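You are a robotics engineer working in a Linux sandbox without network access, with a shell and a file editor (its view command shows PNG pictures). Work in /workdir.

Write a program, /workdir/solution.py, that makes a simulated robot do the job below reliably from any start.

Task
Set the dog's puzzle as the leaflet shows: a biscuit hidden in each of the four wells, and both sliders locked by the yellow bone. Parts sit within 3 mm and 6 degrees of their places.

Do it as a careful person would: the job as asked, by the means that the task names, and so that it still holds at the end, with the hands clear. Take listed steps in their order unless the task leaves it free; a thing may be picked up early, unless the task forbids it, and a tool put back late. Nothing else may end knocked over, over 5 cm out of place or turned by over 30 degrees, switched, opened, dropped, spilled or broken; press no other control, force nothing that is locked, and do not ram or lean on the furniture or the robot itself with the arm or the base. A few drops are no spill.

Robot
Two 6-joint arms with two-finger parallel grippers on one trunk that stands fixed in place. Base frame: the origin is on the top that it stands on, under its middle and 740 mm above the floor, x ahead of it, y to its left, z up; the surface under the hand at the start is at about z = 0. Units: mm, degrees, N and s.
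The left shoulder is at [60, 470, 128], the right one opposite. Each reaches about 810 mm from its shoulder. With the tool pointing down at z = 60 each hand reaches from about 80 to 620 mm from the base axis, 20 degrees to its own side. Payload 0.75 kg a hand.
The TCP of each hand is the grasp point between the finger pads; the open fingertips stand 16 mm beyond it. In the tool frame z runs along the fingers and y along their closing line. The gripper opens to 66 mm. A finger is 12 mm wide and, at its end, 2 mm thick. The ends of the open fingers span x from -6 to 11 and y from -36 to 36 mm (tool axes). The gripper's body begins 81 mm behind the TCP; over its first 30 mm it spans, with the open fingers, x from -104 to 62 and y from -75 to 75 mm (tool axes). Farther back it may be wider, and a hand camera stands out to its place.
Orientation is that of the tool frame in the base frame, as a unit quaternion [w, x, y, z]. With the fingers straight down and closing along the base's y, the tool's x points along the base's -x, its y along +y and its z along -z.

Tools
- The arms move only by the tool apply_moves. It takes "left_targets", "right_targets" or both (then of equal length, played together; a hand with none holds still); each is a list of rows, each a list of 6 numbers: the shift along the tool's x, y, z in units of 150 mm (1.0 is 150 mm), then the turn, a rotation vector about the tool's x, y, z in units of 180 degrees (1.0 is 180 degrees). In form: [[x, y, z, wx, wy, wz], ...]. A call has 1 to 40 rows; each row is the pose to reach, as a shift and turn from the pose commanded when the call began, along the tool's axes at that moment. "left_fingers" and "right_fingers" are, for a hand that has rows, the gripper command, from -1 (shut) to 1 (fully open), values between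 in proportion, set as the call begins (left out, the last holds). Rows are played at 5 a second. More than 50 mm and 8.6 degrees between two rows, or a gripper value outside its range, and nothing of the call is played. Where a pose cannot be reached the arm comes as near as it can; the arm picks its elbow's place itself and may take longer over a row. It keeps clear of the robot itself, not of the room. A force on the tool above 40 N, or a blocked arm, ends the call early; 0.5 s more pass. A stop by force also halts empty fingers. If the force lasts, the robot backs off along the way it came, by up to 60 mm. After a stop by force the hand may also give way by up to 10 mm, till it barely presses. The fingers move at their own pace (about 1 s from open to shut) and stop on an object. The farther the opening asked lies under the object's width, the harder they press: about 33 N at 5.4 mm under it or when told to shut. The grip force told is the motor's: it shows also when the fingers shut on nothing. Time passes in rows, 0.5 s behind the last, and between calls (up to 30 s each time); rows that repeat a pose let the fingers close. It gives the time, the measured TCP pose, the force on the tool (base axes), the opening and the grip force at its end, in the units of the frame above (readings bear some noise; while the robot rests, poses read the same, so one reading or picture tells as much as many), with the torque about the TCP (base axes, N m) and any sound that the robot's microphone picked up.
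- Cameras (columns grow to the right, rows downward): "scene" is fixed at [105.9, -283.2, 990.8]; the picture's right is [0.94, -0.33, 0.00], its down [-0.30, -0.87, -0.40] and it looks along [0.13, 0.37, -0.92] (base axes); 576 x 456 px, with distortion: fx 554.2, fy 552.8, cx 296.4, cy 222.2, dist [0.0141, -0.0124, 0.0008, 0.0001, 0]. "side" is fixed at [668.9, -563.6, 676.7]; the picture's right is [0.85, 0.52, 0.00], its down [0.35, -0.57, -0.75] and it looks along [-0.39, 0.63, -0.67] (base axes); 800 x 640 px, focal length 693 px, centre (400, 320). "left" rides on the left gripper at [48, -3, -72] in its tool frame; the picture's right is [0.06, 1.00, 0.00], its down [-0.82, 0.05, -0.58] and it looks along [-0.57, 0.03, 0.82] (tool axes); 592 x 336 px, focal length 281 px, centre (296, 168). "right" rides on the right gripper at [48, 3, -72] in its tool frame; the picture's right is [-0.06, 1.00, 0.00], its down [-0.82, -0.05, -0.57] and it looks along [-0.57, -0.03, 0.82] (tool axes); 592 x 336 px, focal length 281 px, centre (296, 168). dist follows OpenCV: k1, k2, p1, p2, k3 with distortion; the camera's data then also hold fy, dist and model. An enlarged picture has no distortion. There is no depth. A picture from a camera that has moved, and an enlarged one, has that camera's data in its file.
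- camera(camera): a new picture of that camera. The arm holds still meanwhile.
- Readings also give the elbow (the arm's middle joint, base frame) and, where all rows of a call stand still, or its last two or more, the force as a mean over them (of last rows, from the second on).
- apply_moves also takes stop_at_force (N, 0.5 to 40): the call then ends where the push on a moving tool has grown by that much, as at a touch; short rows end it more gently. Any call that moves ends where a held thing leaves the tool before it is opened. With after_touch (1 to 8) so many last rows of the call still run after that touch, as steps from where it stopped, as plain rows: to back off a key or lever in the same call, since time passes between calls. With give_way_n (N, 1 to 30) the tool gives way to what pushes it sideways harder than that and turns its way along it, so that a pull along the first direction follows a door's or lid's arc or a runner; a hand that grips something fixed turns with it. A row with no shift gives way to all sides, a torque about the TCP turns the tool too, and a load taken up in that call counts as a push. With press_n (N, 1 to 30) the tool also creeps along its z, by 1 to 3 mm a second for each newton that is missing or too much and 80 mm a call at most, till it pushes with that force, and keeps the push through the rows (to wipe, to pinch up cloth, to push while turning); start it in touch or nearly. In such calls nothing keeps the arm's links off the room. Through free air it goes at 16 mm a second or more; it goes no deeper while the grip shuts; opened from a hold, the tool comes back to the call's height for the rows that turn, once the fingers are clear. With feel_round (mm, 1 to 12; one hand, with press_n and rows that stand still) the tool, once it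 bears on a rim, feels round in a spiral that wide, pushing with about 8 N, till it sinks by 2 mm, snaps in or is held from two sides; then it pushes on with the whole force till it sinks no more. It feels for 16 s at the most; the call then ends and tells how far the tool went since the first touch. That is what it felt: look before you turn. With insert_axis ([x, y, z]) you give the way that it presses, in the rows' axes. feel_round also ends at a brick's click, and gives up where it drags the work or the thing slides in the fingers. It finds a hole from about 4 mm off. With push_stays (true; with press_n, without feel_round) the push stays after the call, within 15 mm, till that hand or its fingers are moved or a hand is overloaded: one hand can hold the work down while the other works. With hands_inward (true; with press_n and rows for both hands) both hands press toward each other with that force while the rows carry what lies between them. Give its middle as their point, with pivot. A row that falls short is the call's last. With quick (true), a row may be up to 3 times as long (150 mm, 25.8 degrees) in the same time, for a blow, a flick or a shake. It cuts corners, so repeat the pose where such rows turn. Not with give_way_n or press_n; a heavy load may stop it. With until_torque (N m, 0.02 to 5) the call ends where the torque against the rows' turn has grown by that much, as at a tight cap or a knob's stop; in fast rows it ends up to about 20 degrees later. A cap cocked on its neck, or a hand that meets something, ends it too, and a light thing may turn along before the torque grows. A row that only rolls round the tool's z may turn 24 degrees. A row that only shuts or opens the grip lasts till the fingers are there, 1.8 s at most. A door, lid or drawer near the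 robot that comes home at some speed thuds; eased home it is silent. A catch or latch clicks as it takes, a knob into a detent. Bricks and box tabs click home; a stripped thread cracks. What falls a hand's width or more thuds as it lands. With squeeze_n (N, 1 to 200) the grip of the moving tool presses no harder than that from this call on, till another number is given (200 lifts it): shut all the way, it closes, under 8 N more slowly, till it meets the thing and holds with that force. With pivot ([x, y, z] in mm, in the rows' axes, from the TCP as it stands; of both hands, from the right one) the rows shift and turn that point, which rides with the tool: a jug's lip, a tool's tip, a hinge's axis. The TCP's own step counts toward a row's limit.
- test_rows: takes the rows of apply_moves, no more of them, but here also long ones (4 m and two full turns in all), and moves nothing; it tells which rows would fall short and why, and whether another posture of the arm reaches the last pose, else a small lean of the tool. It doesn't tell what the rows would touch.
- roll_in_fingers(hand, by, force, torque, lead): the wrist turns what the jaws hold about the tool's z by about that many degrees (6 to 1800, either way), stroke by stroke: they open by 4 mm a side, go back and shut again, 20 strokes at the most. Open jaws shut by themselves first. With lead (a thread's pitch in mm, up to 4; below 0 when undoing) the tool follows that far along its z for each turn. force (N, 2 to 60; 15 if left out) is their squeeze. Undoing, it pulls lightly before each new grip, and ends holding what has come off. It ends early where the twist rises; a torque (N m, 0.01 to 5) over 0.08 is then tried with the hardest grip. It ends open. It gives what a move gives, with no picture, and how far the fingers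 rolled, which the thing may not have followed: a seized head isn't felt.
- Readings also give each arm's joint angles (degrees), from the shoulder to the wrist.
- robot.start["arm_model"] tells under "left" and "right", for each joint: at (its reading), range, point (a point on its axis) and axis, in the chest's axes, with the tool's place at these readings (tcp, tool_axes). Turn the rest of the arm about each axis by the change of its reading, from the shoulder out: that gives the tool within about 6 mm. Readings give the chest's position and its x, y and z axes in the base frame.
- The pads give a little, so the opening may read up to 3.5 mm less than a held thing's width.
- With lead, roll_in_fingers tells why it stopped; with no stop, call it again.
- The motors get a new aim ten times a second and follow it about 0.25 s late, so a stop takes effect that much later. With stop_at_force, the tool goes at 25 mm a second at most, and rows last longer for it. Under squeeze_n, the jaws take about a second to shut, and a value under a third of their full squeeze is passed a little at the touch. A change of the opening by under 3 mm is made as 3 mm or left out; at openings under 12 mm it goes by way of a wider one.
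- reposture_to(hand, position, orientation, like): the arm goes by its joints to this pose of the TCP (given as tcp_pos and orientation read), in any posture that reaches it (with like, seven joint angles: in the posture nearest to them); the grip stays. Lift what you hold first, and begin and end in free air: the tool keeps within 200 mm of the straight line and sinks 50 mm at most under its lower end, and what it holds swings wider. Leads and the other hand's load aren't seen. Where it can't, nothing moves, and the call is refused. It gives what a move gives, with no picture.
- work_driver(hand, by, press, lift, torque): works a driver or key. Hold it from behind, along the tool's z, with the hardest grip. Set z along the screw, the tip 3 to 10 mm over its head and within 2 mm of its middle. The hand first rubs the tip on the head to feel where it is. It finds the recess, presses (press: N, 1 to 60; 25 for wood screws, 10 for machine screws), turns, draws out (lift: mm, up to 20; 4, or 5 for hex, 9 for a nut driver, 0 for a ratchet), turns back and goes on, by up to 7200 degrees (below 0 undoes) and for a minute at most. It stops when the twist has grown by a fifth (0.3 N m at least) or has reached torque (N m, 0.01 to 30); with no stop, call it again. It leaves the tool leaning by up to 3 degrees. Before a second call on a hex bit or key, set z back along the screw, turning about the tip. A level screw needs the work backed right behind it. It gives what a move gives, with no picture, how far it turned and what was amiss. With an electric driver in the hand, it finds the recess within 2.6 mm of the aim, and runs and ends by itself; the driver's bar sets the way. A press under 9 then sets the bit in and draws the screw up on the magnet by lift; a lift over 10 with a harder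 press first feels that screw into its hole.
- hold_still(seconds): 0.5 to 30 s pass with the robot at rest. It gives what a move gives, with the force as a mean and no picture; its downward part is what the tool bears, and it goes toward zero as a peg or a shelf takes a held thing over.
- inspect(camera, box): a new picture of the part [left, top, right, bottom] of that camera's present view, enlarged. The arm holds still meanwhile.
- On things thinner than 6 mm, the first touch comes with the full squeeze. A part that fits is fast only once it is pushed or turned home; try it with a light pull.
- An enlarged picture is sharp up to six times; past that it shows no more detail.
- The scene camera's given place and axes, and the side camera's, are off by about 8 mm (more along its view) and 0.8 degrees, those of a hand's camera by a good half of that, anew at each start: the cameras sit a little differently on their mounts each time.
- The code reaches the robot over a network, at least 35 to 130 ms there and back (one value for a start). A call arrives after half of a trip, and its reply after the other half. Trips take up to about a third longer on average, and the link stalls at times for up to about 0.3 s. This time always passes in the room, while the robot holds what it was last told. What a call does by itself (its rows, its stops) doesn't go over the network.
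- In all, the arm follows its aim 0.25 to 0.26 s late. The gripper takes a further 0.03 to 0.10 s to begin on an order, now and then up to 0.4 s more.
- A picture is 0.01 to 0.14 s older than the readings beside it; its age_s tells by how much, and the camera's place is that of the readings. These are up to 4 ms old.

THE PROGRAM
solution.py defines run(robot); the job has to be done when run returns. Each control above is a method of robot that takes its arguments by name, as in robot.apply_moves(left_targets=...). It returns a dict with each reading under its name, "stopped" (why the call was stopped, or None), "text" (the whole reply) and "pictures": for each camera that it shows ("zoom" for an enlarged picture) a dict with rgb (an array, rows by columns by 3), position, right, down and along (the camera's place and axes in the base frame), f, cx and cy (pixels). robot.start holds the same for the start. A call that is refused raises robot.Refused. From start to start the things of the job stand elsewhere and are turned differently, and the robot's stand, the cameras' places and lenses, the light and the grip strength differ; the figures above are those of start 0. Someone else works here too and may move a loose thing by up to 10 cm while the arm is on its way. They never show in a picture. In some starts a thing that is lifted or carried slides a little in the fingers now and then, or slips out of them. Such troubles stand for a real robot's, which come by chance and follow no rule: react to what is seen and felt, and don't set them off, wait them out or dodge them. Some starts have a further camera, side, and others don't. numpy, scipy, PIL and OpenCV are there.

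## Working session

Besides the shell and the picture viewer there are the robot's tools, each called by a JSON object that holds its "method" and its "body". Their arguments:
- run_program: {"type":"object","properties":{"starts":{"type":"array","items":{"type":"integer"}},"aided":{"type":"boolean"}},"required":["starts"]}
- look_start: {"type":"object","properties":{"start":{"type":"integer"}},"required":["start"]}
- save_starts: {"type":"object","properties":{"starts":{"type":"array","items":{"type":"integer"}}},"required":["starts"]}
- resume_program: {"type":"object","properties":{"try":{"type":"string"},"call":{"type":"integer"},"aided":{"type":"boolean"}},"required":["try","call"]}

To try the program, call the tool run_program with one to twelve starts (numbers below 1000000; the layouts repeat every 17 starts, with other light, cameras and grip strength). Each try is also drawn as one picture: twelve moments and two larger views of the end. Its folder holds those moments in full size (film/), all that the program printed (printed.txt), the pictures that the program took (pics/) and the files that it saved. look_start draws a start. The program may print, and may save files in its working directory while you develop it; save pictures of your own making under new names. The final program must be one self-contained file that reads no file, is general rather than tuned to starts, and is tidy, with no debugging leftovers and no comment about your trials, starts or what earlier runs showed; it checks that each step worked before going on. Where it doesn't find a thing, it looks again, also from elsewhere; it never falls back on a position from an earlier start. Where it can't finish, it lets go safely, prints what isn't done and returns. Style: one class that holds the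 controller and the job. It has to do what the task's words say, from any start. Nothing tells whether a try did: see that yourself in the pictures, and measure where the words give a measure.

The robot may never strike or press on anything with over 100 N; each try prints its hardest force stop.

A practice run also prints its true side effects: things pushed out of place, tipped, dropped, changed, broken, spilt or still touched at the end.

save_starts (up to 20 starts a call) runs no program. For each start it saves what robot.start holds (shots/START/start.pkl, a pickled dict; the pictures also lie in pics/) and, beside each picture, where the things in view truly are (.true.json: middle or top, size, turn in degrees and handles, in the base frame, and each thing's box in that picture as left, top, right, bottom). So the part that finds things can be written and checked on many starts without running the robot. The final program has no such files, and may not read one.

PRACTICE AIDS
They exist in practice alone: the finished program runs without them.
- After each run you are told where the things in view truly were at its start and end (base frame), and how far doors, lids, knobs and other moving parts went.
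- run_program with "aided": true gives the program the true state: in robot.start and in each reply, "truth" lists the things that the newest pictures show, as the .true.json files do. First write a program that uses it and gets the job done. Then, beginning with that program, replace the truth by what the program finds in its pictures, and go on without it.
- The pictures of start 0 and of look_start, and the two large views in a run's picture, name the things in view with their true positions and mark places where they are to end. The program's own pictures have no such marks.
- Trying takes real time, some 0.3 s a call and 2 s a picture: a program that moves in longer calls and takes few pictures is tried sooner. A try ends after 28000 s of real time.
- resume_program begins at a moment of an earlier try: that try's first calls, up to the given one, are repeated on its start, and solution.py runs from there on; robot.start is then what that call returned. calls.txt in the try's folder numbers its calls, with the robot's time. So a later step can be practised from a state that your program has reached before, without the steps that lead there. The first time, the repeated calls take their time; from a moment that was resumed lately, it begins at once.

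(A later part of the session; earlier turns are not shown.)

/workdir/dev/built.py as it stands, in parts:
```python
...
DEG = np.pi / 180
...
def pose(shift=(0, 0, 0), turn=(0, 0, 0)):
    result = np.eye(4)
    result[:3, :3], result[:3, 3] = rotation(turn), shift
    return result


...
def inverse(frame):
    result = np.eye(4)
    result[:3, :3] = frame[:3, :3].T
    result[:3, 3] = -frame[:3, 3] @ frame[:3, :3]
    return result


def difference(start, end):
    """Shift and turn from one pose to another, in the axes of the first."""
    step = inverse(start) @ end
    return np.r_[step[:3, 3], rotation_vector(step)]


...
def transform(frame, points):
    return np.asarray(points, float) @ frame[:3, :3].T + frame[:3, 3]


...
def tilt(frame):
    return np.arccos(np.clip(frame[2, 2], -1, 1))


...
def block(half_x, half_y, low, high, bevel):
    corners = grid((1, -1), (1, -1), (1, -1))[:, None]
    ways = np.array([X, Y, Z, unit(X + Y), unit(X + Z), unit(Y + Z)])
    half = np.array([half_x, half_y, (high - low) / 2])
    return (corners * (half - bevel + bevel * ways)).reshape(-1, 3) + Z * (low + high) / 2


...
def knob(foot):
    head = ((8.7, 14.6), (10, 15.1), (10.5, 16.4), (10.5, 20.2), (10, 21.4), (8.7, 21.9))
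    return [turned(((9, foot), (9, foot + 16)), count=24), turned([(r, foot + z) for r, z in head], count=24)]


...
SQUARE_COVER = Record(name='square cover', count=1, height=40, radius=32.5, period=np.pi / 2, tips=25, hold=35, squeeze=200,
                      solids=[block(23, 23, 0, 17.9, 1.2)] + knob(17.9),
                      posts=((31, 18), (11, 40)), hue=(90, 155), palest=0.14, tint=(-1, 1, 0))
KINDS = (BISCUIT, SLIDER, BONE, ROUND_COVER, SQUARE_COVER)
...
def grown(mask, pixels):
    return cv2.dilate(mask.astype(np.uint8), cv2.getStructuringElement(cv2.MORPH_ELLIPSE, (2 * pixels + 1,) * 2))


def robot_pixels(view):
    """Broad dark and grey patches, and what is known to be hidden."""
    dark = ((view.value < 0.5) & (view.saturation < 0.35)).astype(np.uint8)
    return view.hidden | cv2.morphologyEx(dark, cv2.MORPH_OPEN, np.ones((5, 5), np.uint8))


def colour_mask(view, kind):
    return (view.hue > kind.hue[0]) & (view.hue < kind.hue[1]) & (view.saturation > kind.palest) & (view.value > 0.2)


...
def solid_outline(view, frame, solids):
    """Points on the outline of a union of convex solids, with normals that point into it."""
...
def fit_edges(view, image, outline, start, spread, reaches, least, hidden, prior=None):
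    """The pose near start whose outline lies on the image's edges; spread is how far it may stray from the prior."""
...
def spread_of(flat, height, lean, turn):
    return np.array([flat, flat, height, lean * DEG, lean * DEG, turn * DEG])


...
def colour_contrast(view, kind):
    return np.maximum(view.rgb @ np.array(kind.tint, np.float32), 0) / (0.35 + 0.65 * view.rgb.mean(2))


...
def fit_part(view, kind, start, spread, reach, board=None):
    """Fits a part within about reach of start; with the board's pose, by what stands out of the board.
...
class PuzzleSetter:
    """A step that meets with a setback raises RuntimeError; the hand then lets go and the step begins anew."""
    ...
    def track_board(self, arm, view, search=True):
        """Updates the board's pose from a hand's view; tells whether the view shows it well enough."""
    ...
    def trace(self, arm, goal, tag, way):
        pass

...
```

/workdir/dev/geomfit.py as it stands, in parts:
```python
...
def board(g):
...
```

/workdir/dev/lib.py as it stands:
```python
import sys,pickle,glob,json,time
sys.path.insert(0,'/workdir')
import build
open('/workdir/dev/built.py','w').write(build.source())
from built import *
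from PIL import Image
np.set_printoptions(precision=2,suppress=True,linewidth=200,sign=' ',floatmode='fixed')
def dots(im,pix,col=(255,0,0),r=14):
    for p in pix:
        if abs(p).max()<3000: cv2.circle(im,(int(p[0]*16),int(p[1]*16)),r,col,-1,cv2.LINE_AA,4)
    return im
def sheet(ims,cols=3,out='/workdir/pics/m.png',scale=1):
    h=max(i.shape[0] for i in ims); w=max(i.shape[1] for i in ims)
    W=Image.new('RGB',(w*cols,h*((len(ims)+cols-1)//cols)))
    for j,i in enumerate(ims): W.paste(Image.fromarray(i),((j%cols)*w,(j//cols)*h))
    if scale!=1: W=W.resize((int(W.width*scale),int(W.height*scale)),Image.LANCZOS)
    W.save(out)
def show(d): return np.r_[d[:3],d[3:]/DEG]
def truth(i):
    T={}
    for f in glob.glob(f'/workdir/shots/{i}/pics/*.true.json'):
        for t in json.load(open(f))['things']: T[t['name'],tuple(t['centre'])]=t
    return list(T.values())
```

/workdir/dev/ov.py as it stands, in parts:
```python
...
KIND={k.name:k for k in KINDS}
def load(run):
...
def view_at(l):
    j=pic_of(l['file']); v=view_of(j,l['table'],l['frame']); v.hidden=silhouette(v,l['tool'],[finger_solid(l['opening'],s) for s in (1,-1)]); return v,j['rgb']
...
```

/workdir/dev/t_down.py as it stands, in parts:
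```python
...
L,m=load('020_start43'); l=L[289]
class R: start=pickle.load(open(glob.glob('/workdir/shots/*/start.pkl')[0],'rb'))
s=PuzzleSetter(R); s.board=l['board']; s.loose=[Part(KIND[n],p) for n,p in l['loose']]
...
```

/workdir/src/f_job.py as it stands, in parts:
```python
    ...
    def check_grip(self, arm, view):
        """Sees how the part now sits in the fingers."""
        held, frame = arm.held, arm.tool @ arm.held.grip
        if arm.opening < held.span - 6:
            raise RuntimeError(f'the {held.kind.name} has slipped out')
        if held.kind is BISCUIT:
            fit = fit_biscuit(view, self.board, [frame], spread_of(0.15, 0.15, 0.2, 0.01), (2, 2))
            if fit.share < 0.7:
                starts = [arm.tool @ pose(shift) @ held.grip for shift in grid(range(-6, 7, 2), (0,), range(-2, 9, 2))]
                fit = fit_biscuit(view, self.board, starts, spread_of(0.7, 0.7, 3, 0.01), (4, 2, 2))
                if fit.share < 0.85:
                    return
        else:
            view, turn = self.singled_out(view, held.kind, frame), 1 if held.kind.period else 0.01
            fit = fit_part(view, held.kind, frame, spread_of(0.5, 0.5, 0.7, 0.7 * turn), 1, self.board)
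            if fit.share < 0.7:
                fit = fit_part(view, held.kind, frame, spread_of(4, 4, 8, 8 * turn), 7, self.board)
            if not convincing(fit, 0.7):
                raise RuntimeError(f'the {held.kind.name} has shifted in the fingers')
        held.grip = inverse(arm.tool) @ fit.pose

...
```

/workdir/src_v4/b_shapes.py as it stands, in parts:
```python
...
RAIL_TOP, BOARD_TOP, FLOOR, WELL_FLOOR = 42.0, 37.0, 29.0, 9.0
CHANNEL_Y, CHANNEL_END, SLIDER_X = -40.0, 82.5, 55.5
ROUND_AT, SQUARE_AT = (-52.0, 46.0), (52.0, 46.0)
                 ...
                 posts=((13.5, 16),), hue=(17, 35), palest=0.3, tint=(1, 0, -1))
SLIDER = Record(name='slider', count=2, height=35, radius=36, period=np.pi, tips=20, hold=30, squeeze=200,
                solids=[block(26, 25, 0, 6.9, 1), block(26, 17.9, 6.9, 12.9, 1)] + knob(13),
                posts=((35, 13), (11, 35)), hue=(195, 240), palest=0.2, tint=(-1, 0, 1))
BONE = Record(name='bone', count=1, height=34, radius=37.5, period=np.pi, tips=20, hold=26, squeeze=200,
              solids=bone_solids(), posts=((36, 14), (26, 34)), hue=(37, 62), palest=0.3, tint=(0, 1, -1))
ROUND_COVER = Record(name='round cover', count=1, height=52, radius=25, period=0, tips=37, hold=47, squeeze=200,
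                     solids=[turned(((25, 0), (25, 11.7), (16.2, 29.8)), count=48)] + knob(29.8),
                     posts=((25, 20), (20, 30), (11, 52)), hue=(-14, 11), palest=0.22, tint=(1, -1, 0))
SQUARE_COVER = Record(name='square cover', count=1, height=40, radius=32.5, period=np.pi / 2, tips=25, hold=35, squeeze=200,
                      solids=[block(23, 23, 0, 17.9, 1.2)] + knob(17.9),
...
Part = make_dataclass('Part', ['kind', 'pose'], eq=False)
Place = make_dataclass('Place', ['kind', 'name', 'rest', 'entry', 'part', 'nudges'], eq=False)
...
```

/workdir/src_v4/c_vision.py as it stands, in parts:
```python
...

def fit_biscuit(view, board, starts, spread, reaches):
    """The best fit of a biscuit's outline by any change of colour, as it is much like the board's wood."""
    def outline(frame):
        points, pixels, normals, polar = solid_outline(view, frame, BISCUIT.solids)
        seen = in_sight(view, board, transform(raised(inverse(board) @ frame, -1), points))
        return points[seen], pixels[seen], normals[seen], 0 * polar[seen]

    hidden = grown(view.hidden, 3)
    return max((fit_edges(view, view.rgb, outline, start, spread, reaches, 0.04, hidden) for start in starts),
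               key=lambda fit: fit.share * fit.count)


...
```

View /workdir/pics/m.png

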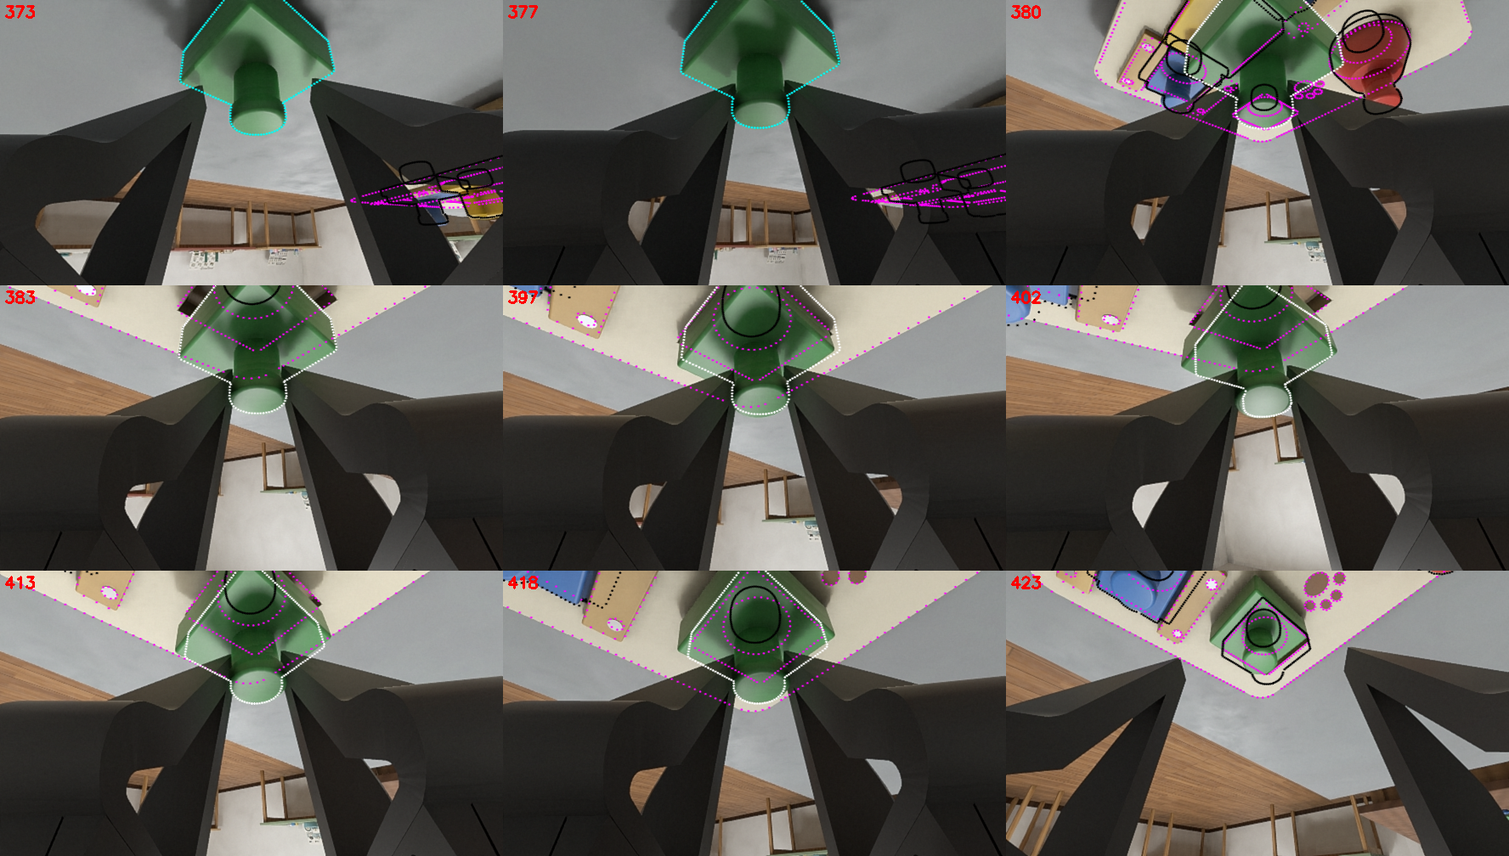

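```bash
cd /workdir/dev && cat > t_mask.py <<'E'
from ov import *
ims=[]
for a in sys.argv[1:]:
    if 'start' in a: L,m=load(a); continue
    l=L[int(a)]; v,im=view_at(l); k=KIND[l['held'][0]]
    c=colour_contrast(v,k); mk=colour_mask(v,k)
    g=lambda x:np.dstack([np.clip(x*255,0,255).astype(np.uint8)]*3)
    for i in (im,g(c*1.5),g(mk*1.),g(v.saturation*1.5),g(grown(robot_pixels(v),3)*1.)):
        ims.append(cv2.resize(i[:190,170:430],None,fx=1.2,fy=1.2,interpolation=cv2.INTER_NEAREST))
sheet(ims,5)
E
awk '$1>=455 && $1<=492' ../runs/023_start53/trace.txt | grep -v "glide\|board True\|boardfit\|settle" | cut -c1-130 | sed 's/ lead.*//' | grep -v "grip change"; python3 t_mask.py 023_start52 383 397 413 023_start53 465
```

```text
 455  630.3       fit square cover share 1.00 n 62 match 0.98 seen 0.89 [-0.1 0.7 0.0 0.0 -0.0 0.4]
 459  633.5       fit square cover share 0.75 n 39 match 0.98 seen 0.74 [2.0 -0.4 -0.2 0.2 -0.1 -0.1]
 459  633.5   picked span 17.8 grip err [2.5 -0.9 0.9 -0.0 -0.1 0.5]
 461  636.9       travel 28 miss [0.8 -0.5 -2.6] low 70 stretch 0.67
 462  636.9       fit square cover share 0.95 n 105 match 0.98 seen 0.80 [-0.6 1.0 0.6 0.9 -0.6 1.4]
 463  640.4       travel 14 miss [0.9 0.9 -2.1] low 47 stretch 0.77
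 465  641.5       fit square cover share 0.65 n 73 match 0.86 seen 0.81 [-0.1 0.1 0.4 0.4 0.1 -0.4]
 465  641.5       fit square cover share 0.88 n 99 match 0.90 seen 0.77 [4.5 -2.4 -2.0 -1.1 -4.3 0.3]
 467  643.4       fit square cover share 0.87 n 97 match 0.90 seen 0.76 [0.0 -0.0 -0.1 -0.0 -0.2 -0.0]
 469  644.6       fit square cover share 0.86 n 96 match 0.90 seen 0.76 [0.0 -0.0 -0.0 -0.0 -0.1 0.0]
 471  645.9       fit square cover share 0.86 n 97 match 0.91 seen 0.76 [-0.0 -0.0 0.0 -0.0 0.0 -0.0]
 472  647.3     stage at [-3.9 -2.5 5.9] rot [-4.6 4.8 -0.1] way [1.0 1.0 0.0]
 473  648.9     stage at [1.2 2.6 6.0] rot [-4.9 5.0 -0.5] way [1.0 1.0 0.0]
 474  650.0     stage at [1.3 2.1 5.6] rot [-5.3 4.9 -0.2] way [1.0 1.0 0.0]
 475  653.6     stage at [1.0 0.2 4.5] rot [-0.6 -0.1 -0.1] way [1.0 1.0 0.0]
 476  653.6       fit square cover share 0.87 n 97 match 0.89 seen 0.75 [-0.3 0.4 0.1 0.3 0.4 -0.1]
 476  653.6     board False [0.0 0.0 0.3 0.0 -0.0 0.0]
 476  653.6     seen at [2.3 1.8 4.4] rot [-0.2 -0.4 -0.1] way [1.0 1.0 0.0]
 479  657.4       travel 14 miss [0.7 0.3 0.4] low 50 stretch 0.84
 481  658.5       fit square cover share 0.87 n 97 match 0.87 seen 0.77 [-0.0 -0.0 0.2 0.3 0.1 -0.0]
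 483  659.8       fit square cover share 0.88 n 99 match 0.87 seen 0.77 [-0.0 0.0 0.0 0.1 0.0 0.0]
 484  661.2     stage at [-2.9 6.3 2.7] rot [5.7 4.4 -0.1] way [1.0 -1.0 0.0]
 485  662.8     stage at [-3.1 3.8 2.5] rot [6.3 4.8 -0.4] way [1.0 -1.0 0.0]
 486  664.1     stage at [-3.0 1.3 2.4] rot [5.5 4.9 -0.6] way [1.0 -1.0 0.0]
 487  667.1     stage at [-2.4 0.8 2.9] rot [0.4 0.2 -0.2] way [1.0 -1.0 0.0]
 488  667.1       fit square cover share 0.87 n 97 match 0.89 seen 0.75 [-0.1 -0.2 -0.0 -0.3 0.2 0.1]
 488  667.1     board False [0.0 0.0 0.3 0.0 -0.0 -0.0]
 488  667.1     seen at [-1.5 1.9 2.9] rot [0.6 0.4 -0.2] way [1.0 -1.0 0.0]
 492  672.2       travel 20 miss [0.7 0.8 2.4] low 124 stretch 0.82
```

View /workdir/pics/m.png

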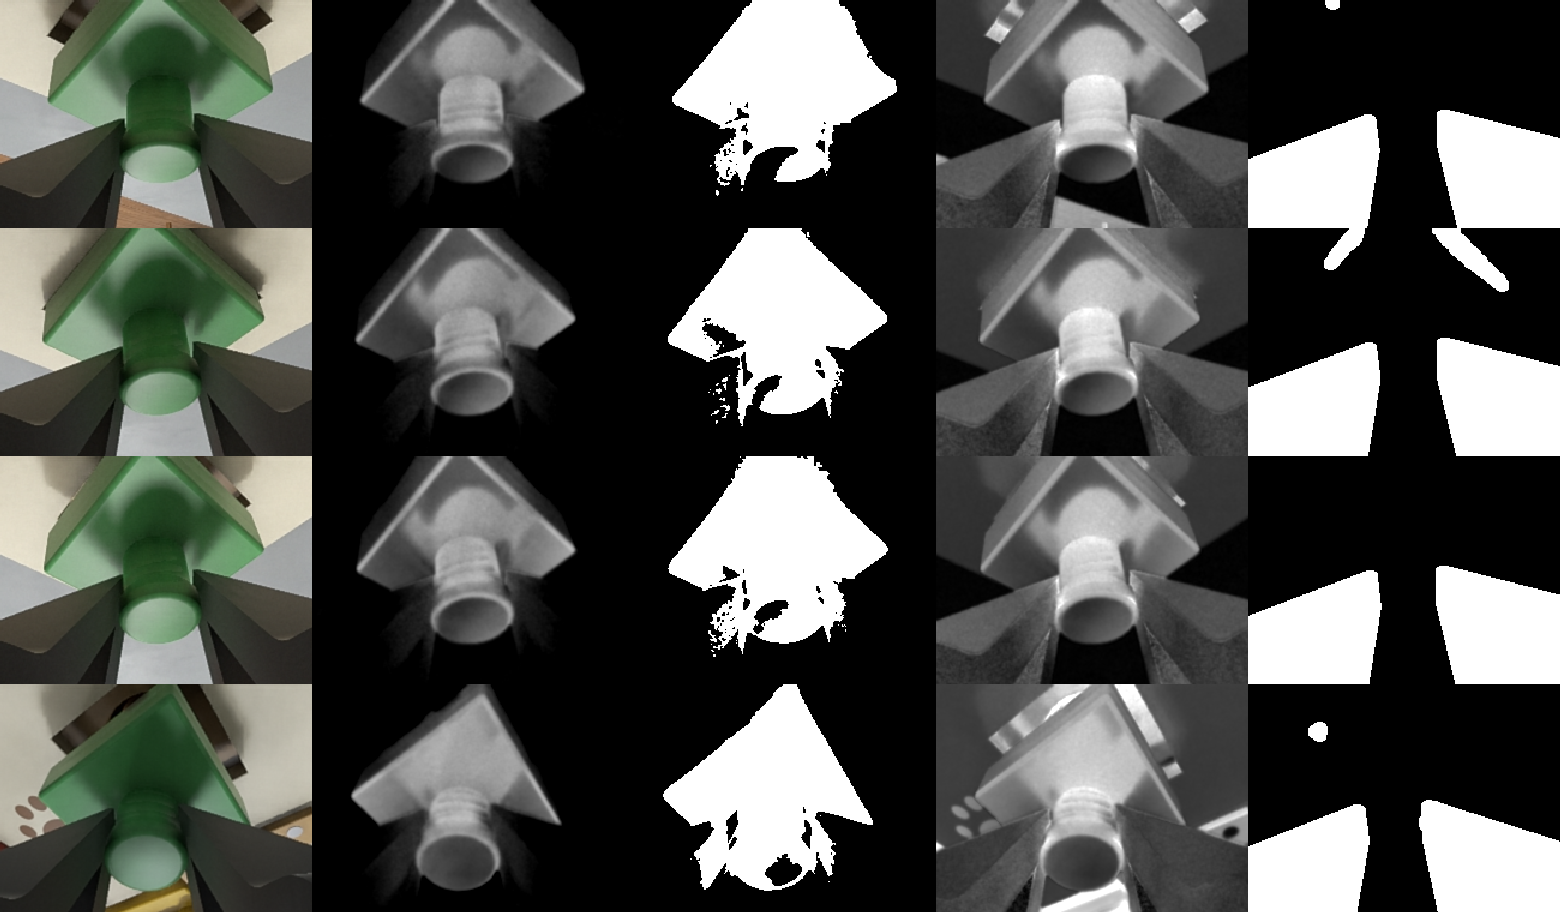

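```bash
cd /workdir/dev && cat > t_grip.py <<'E'
from ov import *
from multiprocessing import Pool
def cases(run):
    L,m=load(run); out=[]; first=None; touched=False
    for line in open(f'/workdir/runs/{run}/trace.txt'):
        c=int(line.split()[0])
        if 'picked' in line: first=None; touched=False
        if 'stage at' in line: touched=True
        if 'grip change' in line and L[c]['held'][0]!='biscuit':
            if first is None: first=L[c]['held'][1]
            out.append((run,c,first,touched))
    return out
def inpad(kind,g0,g):
    pad=pose(transform(g0,Z*kind.hold))
    return show(difference(pose(),inverse(pad)@g@inverse(g0)@pad))
RUNS=[r.split('/')[-1] for n in ('016','020','023') for r in sorted(glob.glob(f'/workdir/runs/{n}_*'))]
def one(run):
    L,m=load(run); rows=[]
    for _,c,g0,touched in cases(run):
        l=L[c]; k=KIND[l['held'][0]]
        if touched: continue
        v,im=view_at(l); fr=l['tool']@g0; turn=1 if k.period else .01
        f=fit_part(v,k,fr,spread_of(.5,.5,.7,.7*turn),1,l['board'])
        row=[k.name,run,c,f.share,inpad(k,g0,inverse(l['tool'])@f.pose)]
        if k is SQUARE_COVER:
            k2=Record(**{**vars(k),'solids':[block(23,23,15.5,17.9,1.2)]+knob(17.9)})
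            f=fit_edges(v,colour_contrast(v,k),lambda F:solid_outline(v,F,k2.solids),fr,spread_of(.5,.5,.7,.7),(3,2.5,2,2),.03,grown(robot_pixels(v),3))
            row+=[f.share,inpad(k,g0,inverse(l['tool'])@f.pose)]
        rows.append(row)
    return rows
if __name__=='__main__':
    rows=sum(Pool(8).map(one,RUNS),[])
    for k in KINDS[1:]:
        r=[x for x in rows if x[0]==k.name]
        print(k.name,len(r),'share',np.percentile([x[3] for x in r],[0,2,10,50]),'mean',np.mean([x[4] for x in r],0),'sd',np.std([x[4] for x in r],0))
        if k is SQUARE_COVER: print('  slab share',np.percentile([x[5] for x in r],[0,2,10,50]),'mean',np.mean([x[6] for x in r],0),'sd',np.std([x[6] for x in r],0))
        for x in r:
            if x[3]<.72 or len(x)>5 and x[5]<.72: print('   ',x[1:3],'%.2f'%x[3],x[4],*(['%.2f'%x[5],x[6]] if len(x)>5 else []))
E
nproc; OMP_NUM_THREADS=1 python3 t_grip.py
```

```text
2
slider 203 share [ 0.55  0.65  0.78  0.95] mean [-0.05  0.09  0.16  0.01 -0.03 -0.01] sd [ 0.39  0.40  0.46  0.43  0.37  0.35]
    ['016_start35', 240] 0.55 [ 0.24  1.10  0.16  0.51 -0.29 -1.02]
    ['016_start35', 242] 0.66 [ 0.76  0.44 -0.49  0.04 -0.43 -0.67]
    ['016_start38', 247] 0.70 [-0.68  0.15  0.05  0.73  0.13 -0.16]
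    ['020_start39', 233] 0.58 [ 0.09  0.78  0.37  0.51  0.30 -0.35]
    ['020_start42', 212] 0.57 [ 0.05  0.90 -0.07  0.67  0.24  0.18]
    ['020_start42', 215] 0.63 [ 0.94  0.98 -0.10  0.40 -0.41 -1.02]
    ['020_start42', 218] 0.65 [ 0.97  1.43 -0.37  0.89 -0.25 -0.96]
    ['023_start52', 263] 0.67 [-0.14 -0.37 -0.38  0.01  0.14  0.35]
    ['023_start58', 241] 0.71 [ 0.09  0.42 -0.23  0.05  0.14 -0.14]
    ['023_start60', 252] 0.71 [ 0.02 -0.30 -0.11  0.19 -0.34 -0.37]
bone 98 share [ 0.03  0.44  0.83  0.93] mean [ 0.13  0.05  0.09  0.03  0.06  0.10] sd [ 0.34  0.18  0.52  0.19  0.43  0.21]
    ['016_start30', 299] 0.49 [ 0.17  0.44  0.92 -0.20 -0.53  0.34]
    ['016_start30', 301] 0.46 [ 0.12  0.43  1.22  0.23 -0.73  0.20]
    ['016_start30', 303] 0.51 [ 0.13  0.26  1.00 -0.08 -0.63  0.16]
    ['016_start31', 305] 0.56 [ 0.01 -0.13  0.50 -0.20  0.19 -0.18]
    ['016_start34', 278] 0.03 [-0.11  0.15  0.04  0.04  0.03  0.02]
    ['016_start34', 280] 0.03 [-0.10  0.15  0.03  0.04  0.03  0.02]
    ['023_start60', 317] 0.69 [-0.02 -0.15  0.41  0.02  0.09  0.36]
round cover 105 share [ 0.27  0.39  0.80  0.92] mean [ 0.15  0.02 -0.08  0.05 -0.29 -0.01] sd [ 0.30  0.34  0.40  0.54  0.40  0.10]
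    ['023_start45', 334] 0.36 [-0.63 -0.70  0.31  0.65  0.23 -0.23]
    ['023_start45', 337] 0.27 [-0.10 -0.58 -0.33  0.15  0.29 -0.05]
    ['023_start45', 339] 0.34 [-0.16 -0.51 -0.23 -0.35  0.25  0.13]
square cover 111 share [ 0.51  0.56  0.76  0.95] mean [-0.03  0.05  0.10  0.04 -0.02 -0.12] sd [ 0.28  0.41  0.29  0.42  0.32  0.28]
  slab share [ 0.35  0.45  0.58  0.96] mean [ 0.06  0.04 -0.02  0.04 -0.03 -0.18] sd [ 0.38  0.42  0.41  0.44  0.32  0.38]
    ['016_start28', 334] 0.63 [-0.09  0.08  0.27 -0.21  0.28 -0.27] 0.98 [-0.11 -0.22  0.29 -0.32  0.08  0.24]
    ['016_start28', 339] 0.61 [-0.05  0.09  0.25 -0.12  0.31 -0.17] 0.99 [-0.10 -0.20  0.31 -0.22  0.10  0.28]
    ['016_start30', 368] 0.99 [ 0.29 -0.14  0.39 -0.18  0.13  0.14] 0.56 [ 0.38 -0.12  0.30 -0.17  0.10  0.05]
    ['016_start30', 371] 0.86 [ 0.05  1.07 -0.15 -1.43 -0.23 -1.10] 0.35 [-0.09  1.02 -0.03 -0.67  0.02 -0.55]
    ['016_start32', 375] 0.94 [ 0.04  0.01 -0.12  0.17  0.39 -0.34] 0.56 [-0.34 -0.23  0.00 -0.08  0.02 -0.30]
    ['016_start32', 379] 0.93 [-0.02 -0.14 -0.16  0.01  0.53 -0.29] 0.55 [-0.25 -0.28 -0.07 -0.21  0.11 -0.42]
    ['016_start32', 381] 0.93 [-0.06 -0.15 -0.10 -0.00  0.53 -0.35] 0.54 [-0.28 -0.34 -0.03 -0.29  0.12 -0.39]
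    ['016_start34', 343] 0.84 [-0.17  0.11  0.50  0.41  0.15 -0.30] 0.63 [ 0.07  0.13  0.23  0.96  0.44 -0.26]
    ['016_start34', 346] 0.97 [-0.02  0.04  0.13  0.51  0.21 -0.24] 0.71 [ 0.06  0.09 -0.04  0.78  0.34 -0.13]
    ['016_start38', 354] 1.00 [-0.02  0.19  0.14 -0.00  0.01 -0.26] 0.54 [-0.19  0.19  0.35 -0.03 -0.12 -0.42]
    ['020_start39', 385] 0.56 [-0.71 -1.89  0.31 -0.33 -0.23 -0.94] 0.82 [-0.51 -1.58  0.12 -0.21  0.49 -1.27]
    ['020_start39', 388] 0.53 [-0.35 -1.73  0.45 -0.50  0.03 -0.51] 0.89 [-0.46 -1.59  0.56  0.03  0.09 -1.00]
    ['020_start39', 392] 0.51 [-0.31 -1.74  0.43 -0.47 -0.03 -0.55] 0.89 [-0.45 -1.62  0.55  0.01  0.08 -1.02]
    ['020_start41', 376] 0.89 [ 0.22  0.13  0.32  0.12 -0.31 -0.23] 0.58 [-0.10  0.37  0.03  0.74 -0.18 -0.92]
    ['020_start41', 380] 0.94 [ 0.37  0.11 -0.11  0.24 -0.47 -0.32] 0.59 [-0.17  0.06  0.13  0.25  0.02 -0.71]
    ['020_start41', 383] 0.95 [ 0.38  0.12 -0.13  0.29 -0.52 -0.31] 0.58 [-0.03  0.09 -0.03  0.25 -0.12 -0.75]
    ['020_start44', 341] 0.95 [ 0.25 -0.02  0.13  0.32 -0.19  0.05] 0.53 [ 0.16 -0.07  0.17  0.17  0.04 -0.37]
    ['020_start44', 344] 0.98 [ 0.33 -0.06 -0.18 -0.04 -0.05 -0.52] 0.64 [-0.16 -0.19  0.25 -0.13  0.35 -0.57]
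    ['020_start44', 347] 0.95 [ 0.35  0.06 -0.11  0.26 -0.18 -0.22] 0.62 [-0.34 -0.18  0.44 -0.02  0.44 -0.36]
    ['020_start46', 375] 1.00 [-0.71  1.03 -0.09 -0.52 -0.16 -0.00] 0.66 [-0.10  1.25 -0.79 -0.01 -0.65 -0.35]
    ['020_start47', 391] 0.97 [ 0.19 -0.01  0.63  0.06  0.27 -0.16] 0.55 [ 0.38 -0.23  0.51 -0.24  0.13  0.14]
    ['020_start47', 394] 0.93 [ 0.09  0.10  0.62  0.09  0.50 -0.24] 0.52 [ 0.39 -0.04  0.47 -0.05  0.40 -0.02]
    ['020_start49', 399] 0.93 [-0.01  0.04  0.11  0.02  0.01  0.29] 0.58 [-0.09 -0.04  0.17 -0.14 -0.13  0.32]
    ['020_start49', 402] 0.89 [-0.17  0.02  0.23  0.05  0.27  0.38] 0.62 [-0.16  0.07  0.19  0.06 -0.15  0.18]
    ['023_start45', 369] 0.60 [-0.21 -0.20  0.35 -0.17  0.19  0.16] 1.00 [-0.06 -0.32  0.18 -0.34 -0.09  0.13]
    ['023_start45', 373] 0.60 [-0.14 -0.19  0.27 -0.21  0.14  0.05] 1.00 [-0.07 -0.33  0.19 -0.31 -0.05  0.18]
    ['023_start51', 351] 0.80 [-0.31  0.70  0.23 -0.17  0.10 -0.23] 0.58 [ 0.16  0.23 -0.53 -0.40 -0.17 -0.23]
    ['023_start51', 354] 0.97 [-0.15  0.60 -0.17 -0.75 -0.13 -0.12] 0.65 [-0.01  0.10 -0.64 -1.08 -0.09 -0.06]
    ['023_start52', 457] 0.80 [ 0.14 -0.06 -0.13 -0.04 -0.13  0.32] 0.43 [ 0.20 -0.12 -0.22  0.18  0.25  0.43]
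    ['023_start52', 460] 0.77 [ 0.27  0.04  0.15 -0.06 -0.37  0.17] 0.40 [ 0.30 -0.05  0.07 -0.04 -0.04  0.36]
    ['023_start53', 465] 0.68 [-0.29 -0.51  0.32  0.93  0.14 -0.95] 1.00 [ 1.24 -0.16 -1.20 -0.66 -0.57 -1.22]
    ['023_start53', 467] 0.56 [-0.35 -0.49  0.71  0.34 -0.18  0.02] 1.00 [ 1.25 -0.16 -1.10 -0.61 -0.62 -1.20]
    ['023_start53', 469] 0.57 [-0.34 -0.53  0.73  0.28 -0.25 -0.09] 1.00 [ 1.26 -0.17 -1.07 -0.61 -0.66 -1.20]
    ['023_start53', 471] 0.59 [-0.32 -0.51  0.70  0.40 -0.15 -0.02] 1.00 [ 1.25 -0.18 -1.09 -0.59 -0.63 -1.20]
    ['023_start53', 529] 1.00 [-0.26 -0.20  0.40 -0.20  0.07  0.08] 0.69 [-0.24 -0.20  0.38  0.02  0.13  0.28]
    ['023_start55', 463] 0.99 [ 0.30  0.24  0.24  0.16 -0.29 -0.49] 0.60 [-0.25  0.30  0.52  0.24 -0.22 -0.76]
    ['023_start58', 366] 0.97 [-0.01  0.06  0.20  0.28  0.01 -0.24] 0.62 [ 0.00  0.07  0.19  0.34 -0.11 -0.26]
    ['023_start58', 369] 1.00 [-0.01 -0.19  0.05 -0.39  0.09 -0.34] 0.62 [ 0.03 -0.07 -0.01 -0.22  0.14 -0.55]
    ['023_start58', 373] 0.99 [-0.03  0.03  0.16  0.13 -0.02 -0.27] 0.60 [-0.02  0.09  0.15  0.26 -0.07 -0.36]
    ['023_start58', 375] 1.00 [-0.00 -0.12  0.07 -0.26  0.06 -0.36] 0.61 [-0.02 -0.06  0.08 -0.14  0.13 -0.51]
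```

```bash
cd /workdir && python3 - <<'E'
def sub(f,a,b):
    s=open(f).read(); assert s.count(a)==1,(f,a,s.count(a)); open(f,'w').write(s.replace(a,b))
B,J,V='src/b_shapes.py','src/f_job.py','src/c_vision.py'
sub(B,"SLIDER = Record(name='slider', count=2, height=35, radius=36, period=np.pi, tips=20, hold=30, squeeze=200,","SLIDER = Record(name='slider', count=2, height=35, radius=36, period=np.pi, tips=20, hold=30, squeeze=200, brim=5.7,")
sub(B,"BONE = Record(name='bone', count=1, height=34, radius=37.5, period=np.pi, tips=20, hold=26, squeeze=200,","BONE = Record(name='bone', count=1, height=34, radius=37.5, period=np.pi, tips=20, hold=26, squeeze=200, brim=12.6,")
sub(B,"period=0, tips=37, hold=47, squeeze=200,","period=0, tips=37, hold=47, squeeze=200, brim=11,")
sub(B,"period=np.pi / 2, tips=25, hold=35, squeeze=200,","period=np.pi / 2, tips=25, hold=35, squeeze=200, brim=16.5,")
sub(V,'''def fit_biscuit(view''','''def fit_glossy_part(view, kind, start, spread, reach, board):
    """Fits a part with or without the wall under its brim, which loses its colour where it mirrors the board."""
    upper = Record(**{**vars(kind), 'solids': [np.maximum(solid, (-np.inf, -np.inf, kind.brim)) for solid in kind.solids]})
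    return max((fit_part(view, shape, start, spread, reach, board) for shape in (kind, upper)), key=lambda fit: fit.share)


def fit_biscuit(view''')
sub(J,'''            fit = fit_part(view, held.kind, frame, spread_of(0.5, 0.5, 0.7, 0.7 * turn), 1, self.board)
            if fit.share < 0.7:
                fit = fit_part(view, held.kind, frame, spread_of(4, 4, 8, 8 * turn), 7, self.board)
''','''            fit = fit_glossy_part(view, held.kind, frame, spread_of(0.5, 0.5, 0.7, 0.7 * turn), 1, self.board)
            for reach in (2.5, 7):
                if fit.share < 0.8:
                    wider = fit_glossy_part(view, held.kind, frame, spread_of(4, 4, 8, 8 * turn), reach, self.board)
                    fit = wider if wider.share > fit.share + 0.08 else fit
''')
E
cd dev && cat > t_grip2.py <<'E'
from t_grip import *
class R: start=pickle.load(open(glob.glob('/workdir/shots/*/start.pkl')[0],'rb'))
def one(run):
    L,m=load(run); rows=[]; s=PuzzleSetter(R); arm=s.arms[0]; last=None
    T=open(f'/workdir/runs/{run}/trace.txt').read().splitlines()
    seen={int(t.split()[0]) for t in T if 'seen at' in t}
    for _,c,g0,touched in cases(run):
        l=L[c]; k=KIND[l['held'][0]]
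        if last is None or last is not g0: arm.held=Record(kind=k,grip=g0,span=l['opening']); last=g0
        v,im=view_at(l); s.board=l['board']; arm.tool=l['tool']; arm.opening=l['opening']
        s.loose=[Part(KIND[n],p) for n,p in l['loose']]; s.places=[Place(KIND[n],'',p,p,Part(KIND[n],p),0) for n,p in l['placed']]
        before=arm.held.grip
        try: s.check_grip(arm,v); ok=True
        except RuntimeError: ok=False
        at=None
        if c in seen:
            s.track_board(arm,v,search=False); at=inverse(s.board)@arm.tool@arm.held.grip
            goal=min([(0,CHANNEL_Y),ROUND_AT,SQUARE_AT],key=lambda p:np.linalg.norm(at[:2,3]-p)); at=np.r_[at[:3,3]-(*goal,FLOOR),tilt(at)/DEG]
        rows.append([k.name,run,c,ok,touched,inpad(k,before,arm.held.grip),at,[t[t.index('seen'):t.index('way')] for t in T if 'seen at' in t and int(t.split()[0])==c]])
    return rows
if __name__=='__main__':
    rows=sum(Pool(2).map(one,RUNS),[])
    np.set_printoptions(precision=1)
    for k in KINDS[1:]:
        r=[x for x in rows if x[0]==k.name]; A=np.array([x[6] for x in r if x[6] is not None]); print(k.name,len(r),'seen median',np.median(A,0),'90%',np.percentile(abs(A),90,axis=0))
        for x in r:
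            if not x[3] or abs(x[5][:3]).max()>1.6 or abs(x[5][3:]).max()>2.5 or x[6] is not None and (abs(x[6][1:3]).max()>2.2 or x[6][3]>3): print('  ',x[1][1:],x[2],'ok' if x[3] else 'BAD','touched'*x[4],x[5],x[6] if x[6] is not None else '',*x[7])
E
OMP_NUM_THREADS=1 python3 t_grip2.py
```

```text
slider 288 seen median [ 1.2  0.0  0.1  0.8] 90% [ 4.0  1.1  2.4  3.2]
   16_start28 233 ok touched [ 1.7 -0.2 -2.5 -1.4 -0.3 -0.0] [ 1.3  0.0  2.3  1.7] seen at [-0.2 0.0 2.2] rot [-1.6 -0.1 0.0] 
   16_start29 231 ok touched [ 0.7  0.2 -1.2 -2.9 -7.4  0.3] [ 2.4 -0.2  2.4  7.8] seen at [1.9 2.4 1.6] rot [0.4 0.2 -0.6] 
   16_start32 197 ok touched [-0.5  0.0 -1.2 -3.7  1.6  0.2] [-0.2  0.3  1.2  3.6] seen at [-0.7 0.3 0.7] rot [-2.8 -4.0 0.0] 
   16_start34 178 ok touched [ 0.9  0.0 -1.7 -0.8  2.3 -0.0] [-1.7 -0.5  1.4  2.6] seen at [0.7 -0.5 0.2] rot [-0.1 -0.0 -0.1] 
   16_start35 200 ok touched [ 2.2 -0.3 -1.0 -0.6 -3.7 -0.0] [ 0.2  0.6  0.9  4.1] seen at [0.1 0.3 -0.0] rot [0.8 -0.5 -0.3] 
   16_start38 244 ok  [-0.6  0.2  0.3  3.8  1.0  0.2] 
   20_start39 244 ok touched [ 1.7 -0.5 -2.3 -1.5 -1.5  0.5] [ 3.8  0.3  0.6  1.7] seen at [1.9 0.4 -0.7] rot [0.3 -0.7 0.2] 
   20_start42 169 ok touched [ 0.3  0.6 -1.8  2.4  0.7  0.3] [-0.7 -0.3  0.8  2.4] seen at [-0.1 -0.1 -0.9] rot [0.0 -0.1 -0.0] 
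   20_start42 212 ok  [ 1.8  2.6 -1.6  2.4 -1.6 -1.1] 
   20_start43 269 ok touched [-0.4  0.3 -1.1 -0.9 11.1  0.8] [  5.2   7.3   7.4  12.3] seen at [5.2 7.2 7.4] rot [10.3 -6.8 -0.3] 
   20_start43 279 ok touched [-0.7 -0.0 -0.3 -0.5 12.0  1.1] [  5.7   7.3   7.4  13.4] seen at [5.7 7.4 7.4] rot [11.4 -7.1 -0.6] 
   20_start43 289 ok touched [-1.2  0.2 -0.0 -0.2 11.7  0.7] [  4.9   5.2   6.9  12.9] seen at [5.0 4.8 6.5] rot [10.8 -7.7 -0.0] 
   20_start48 250 ok touched [ 2.2 -0.2 -3.1  1.5  1.0  0.7] [-3.2 -0.3  2.2  1.7] seen at [-3.2 -0.3 2.2] rot [-1.3 1.1 -1.0] 
   23_start45 245 ok touched [ 0.6 -0.3 -2.2 -1.7  0.2  0.2] [ 2.3 -0.6  1.8  1.9] seen at [1.6 -0.0 -0.5] rot [-0.4 -0.1 -0.8] 
   23_start51 191 ok touched [ 1.1  0.5 -2.6 -3.3  0.5  0.8] [-4.1 -0.1  2.8  3.2] seen at [-1.7 -0.5 0.6] rot [-0.1 0.4 -0.3] 
   23_start52 228 ok touched [ 2.5 -0.1 -1.1 -1.4 -0.5 -0.2] [-2.3 -0.1  2.7  1.2] seen at [-2.1 0.1 2.0] rot [0.1 -0.7 -0.5] 
   23_start55 309 ok touched [ 0.4  0.9 -1.9  3.2  2.2  0.6] [ 3.4 -0.1  1.7  3.1] seen at [2.0 -0.5 -0.3] rot [-0.1 -0.6 -0.6] 
   23_start56 260 ok touched [ 1.0 -0.9 -2.4 -0.9 -0.2  0.3] [ 4.3  0.3  2.0  0.5] seen at [4.8 0.3 2.1] rot [0.1 0.2 0.3] 
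   23_start57 279 ok touched [-0.7  0.7 -0.1 -0.8  0.2  1.5] [ 2.4  0.0  2.7  1.0] seen at [2.8 -0.6 3.4] rot [-5.2 -1.8 0.3] 
   23_start57 291 ok touched [-0.0 -0.1  0.1 -0.3 -0.4 -0.0] [ 2.9  0.7 -0.0  4.0] seen at [3.1 0.3 0.6] rot [0.2 0.0 0.8] 
   23_start59 208 ok touched [ 1.4  0.5 -2.2 -0.3  2.2 -0.5] [-1.3 -0.6  2.8  1.9] seen at [-2.5 -0.7 2.4] rot [1.0 -0.4 0.5] 
   23_start59 265 ok touched [ 2.3 -0.9 -2.7  0.8 -0.8 -0.1] [-4.7 -0.0  2.0  1.0] seen at [-4.7 -0.0 2.0] rot [-1.0 0.0 0.4] 
bone 132 seen median [-0.0  0.0  0.2  0.6] 90% [ 1.2  1.3  1.0  1.6]
   16_start30 299 ok  [-2.2 -0.0  4.3  0.4  4.3  0.2] 
   16_start31 305 ok  [-1.1  0.0 -0.1 -1.0  3.7  0.5] 
   16_start34 278 ok  [ 1.4  0.1  6.0  0.9 -0.3 -0.8] 
   20_start40 305 ok  [-1.1  0.4  1.7  0.1  2.2 -0.2] 
   20_start44 291 ok touched [ 0.2 -0.1 -0.4  0.0  2.6  0.5] [ 0.2  0.0  0.9  2.5] seen at [0.2 0.0 1.0] rot [2.5 0.2 0.3] 
   20_start50 310 ok  [-0.7  0.0  1.8  0.1  1.4  0.1] 
round cover 139 seen median [ 0.2 -0.1  0.9  0.7] 90% [ 1.5  1.7  1.8  1.5]
   23_start45 334 ok  [ 0.6 -0.1 -1.2  3.1 -1.0 -1.1] 
   23_start45 344 ok touched [ 0.6  0.0 -1.7 -2.1 -3.3  0.5] [ 1.2 -0.3  2.2  3.9] seen at [2.4 0.4 1.2] rot [-0.7 -0.5 -0.3] 
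   23_start58 346 ok touched [-0.4 -0.1  0.5  0.5  0.7  0.0] [-1.5  0.4  2.4  1.4] seen at [-1.2 0.3 2.4] rot [-1.1 0.7 0.2] 
   23_start59 346 ok touched [-0.3  0.5 -0.3 -0.0 -0.2  0.0] [-0.1 -2.7  1.0  0.4] seen at [0.0 -2.6 1.0] rot [0.6 0.6 0.1] 
square cover 181 seen median [ 0.7 -0.2  0.6  1.0] 90% [ 2.1  3.5  5.6  6.5]
   16_start28 344 ok touched [-0.8 -0.1  0.0  0.6 -0.6 -0.3] [-1.0 -1.7  0.8  4.2] seen at [1.0 1.5 0.2] rot [3.4 -0.8 0.1] 
   16_start30 376 ok touched [-0.3 -1.2 -2.5  1.4  4.7  0.9] [ 5.5  4.6  8.1  5.1] seen at [5.5 4.6 8.1] rot [1.9 -4.7 -1.4] 
   16_start34 354 ok touched [-0.7  0.3 -0.5 -0.3 -4.2 -0.6] [-0.9 -0.7  3.0  3.9] seen at [3.6 3.4 0.0] rot [3.1 -3.4 3.0] 
   16_start34 366 ok touched [ 0.9 -0.5 -1.2 -1.2 -6.4  0.0] [-0.2  0.3  2.5  5.5] seen at [2.5 3.4 -1.2] rot [2.5 -0.5 0.8] 
   20_start39 397 ok touched [ 0.3  0.0 -0.0  0.3  0.4 -0.2] [ 0.8  1.2 -2.2  3.4] seen at [2.6 1.4 -3.6] rot [-0.5 0.0 0.7] 
   20_start42 356 ok touched [-0.3  0.1 -0.9 -0.0  0.4 -0.4] [-1.5  2.4 -0.3  0.8] seen at [-1.4 2.4 -0.3] rot [-0.2 0.7 0.5] 
   20_start47 399 ok touched [-0.4  0.3 -1.0  0.6 -9.5  0.9] [-2.6  0.4  2.6  8.5] seen at [-2.6 0.4 2.6] rot [1.0 8.5 -0.7] 
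   23_start52 397 ok touched [-0.1 -0.1 -0.7  4.4 -5.2 -1.6] [-0.1 -0.6  3.3  7.6] seen at [5.4 7.0 -3.3] rot [-7.0 1.1 3.4] 
   23_start52 418 ok touched [ 0.3  0.1 -0.0  0.1  0.8  0.1] [ -8.6 -10.4   8.5   2.6] seen at [-2.0 -2.6 1.8] rot [-0.0 0.9 -0.4] 
   23_start52 460 ok  [ 0.8 -0.1 -0.9  2.5  2.8 -0.2] 
   23_start52 480 ok touched [ 0.0  0.2 -0.4 -0.1 -0.3  0.5] [ 1.5 -1.2  5.4 13.4] seen at [0.2 1.4 4.2] rot [-0.5 -0.0 -0.3] 
   23_start52 493 ok touched [-0.1 -0.0 -0.0 -0.3 -0.9  0.0] [ 0.9 -1.1  5.0 12.5] seen at [-0.5 1.3 4.0] rot [-0.2 -0.1 0.2] 
   23_start52 505 ok touched [-0.0  0.2 -0.1 -0.2 -1.0  0.1] [ 1.6 -1.0  4.2 11.2] seen at [0.3 1.0 3.2] rot [0.4 -0.0 0.2] 
   23_start53 476 ok touched [ 0.3  0.0 -0.3 -0.4  0.2  0.2] [ 4.5  6.0  7.8  3.2] seen at [2.3 1.8 4.4] rot [-0.2 -0.4 -0.1] 
   23_start53 488 ok touched [-0.0 -0.0 -0.0  0.4  0.1 -0.1] [ 0.8  6.2  6.4  3.9] seen at [-1.5 1.9 2.9] rot [0.6 0.4 -0.2] 
   23_start53 544 ok touched [-0.2  0.1 -0.5  0.6  6.0  0.6] [ 0.8  6.5  5.8  5.1] seen at [0.8 6.5 5.8] rot [5.0 -0.7 -0.6] 
```

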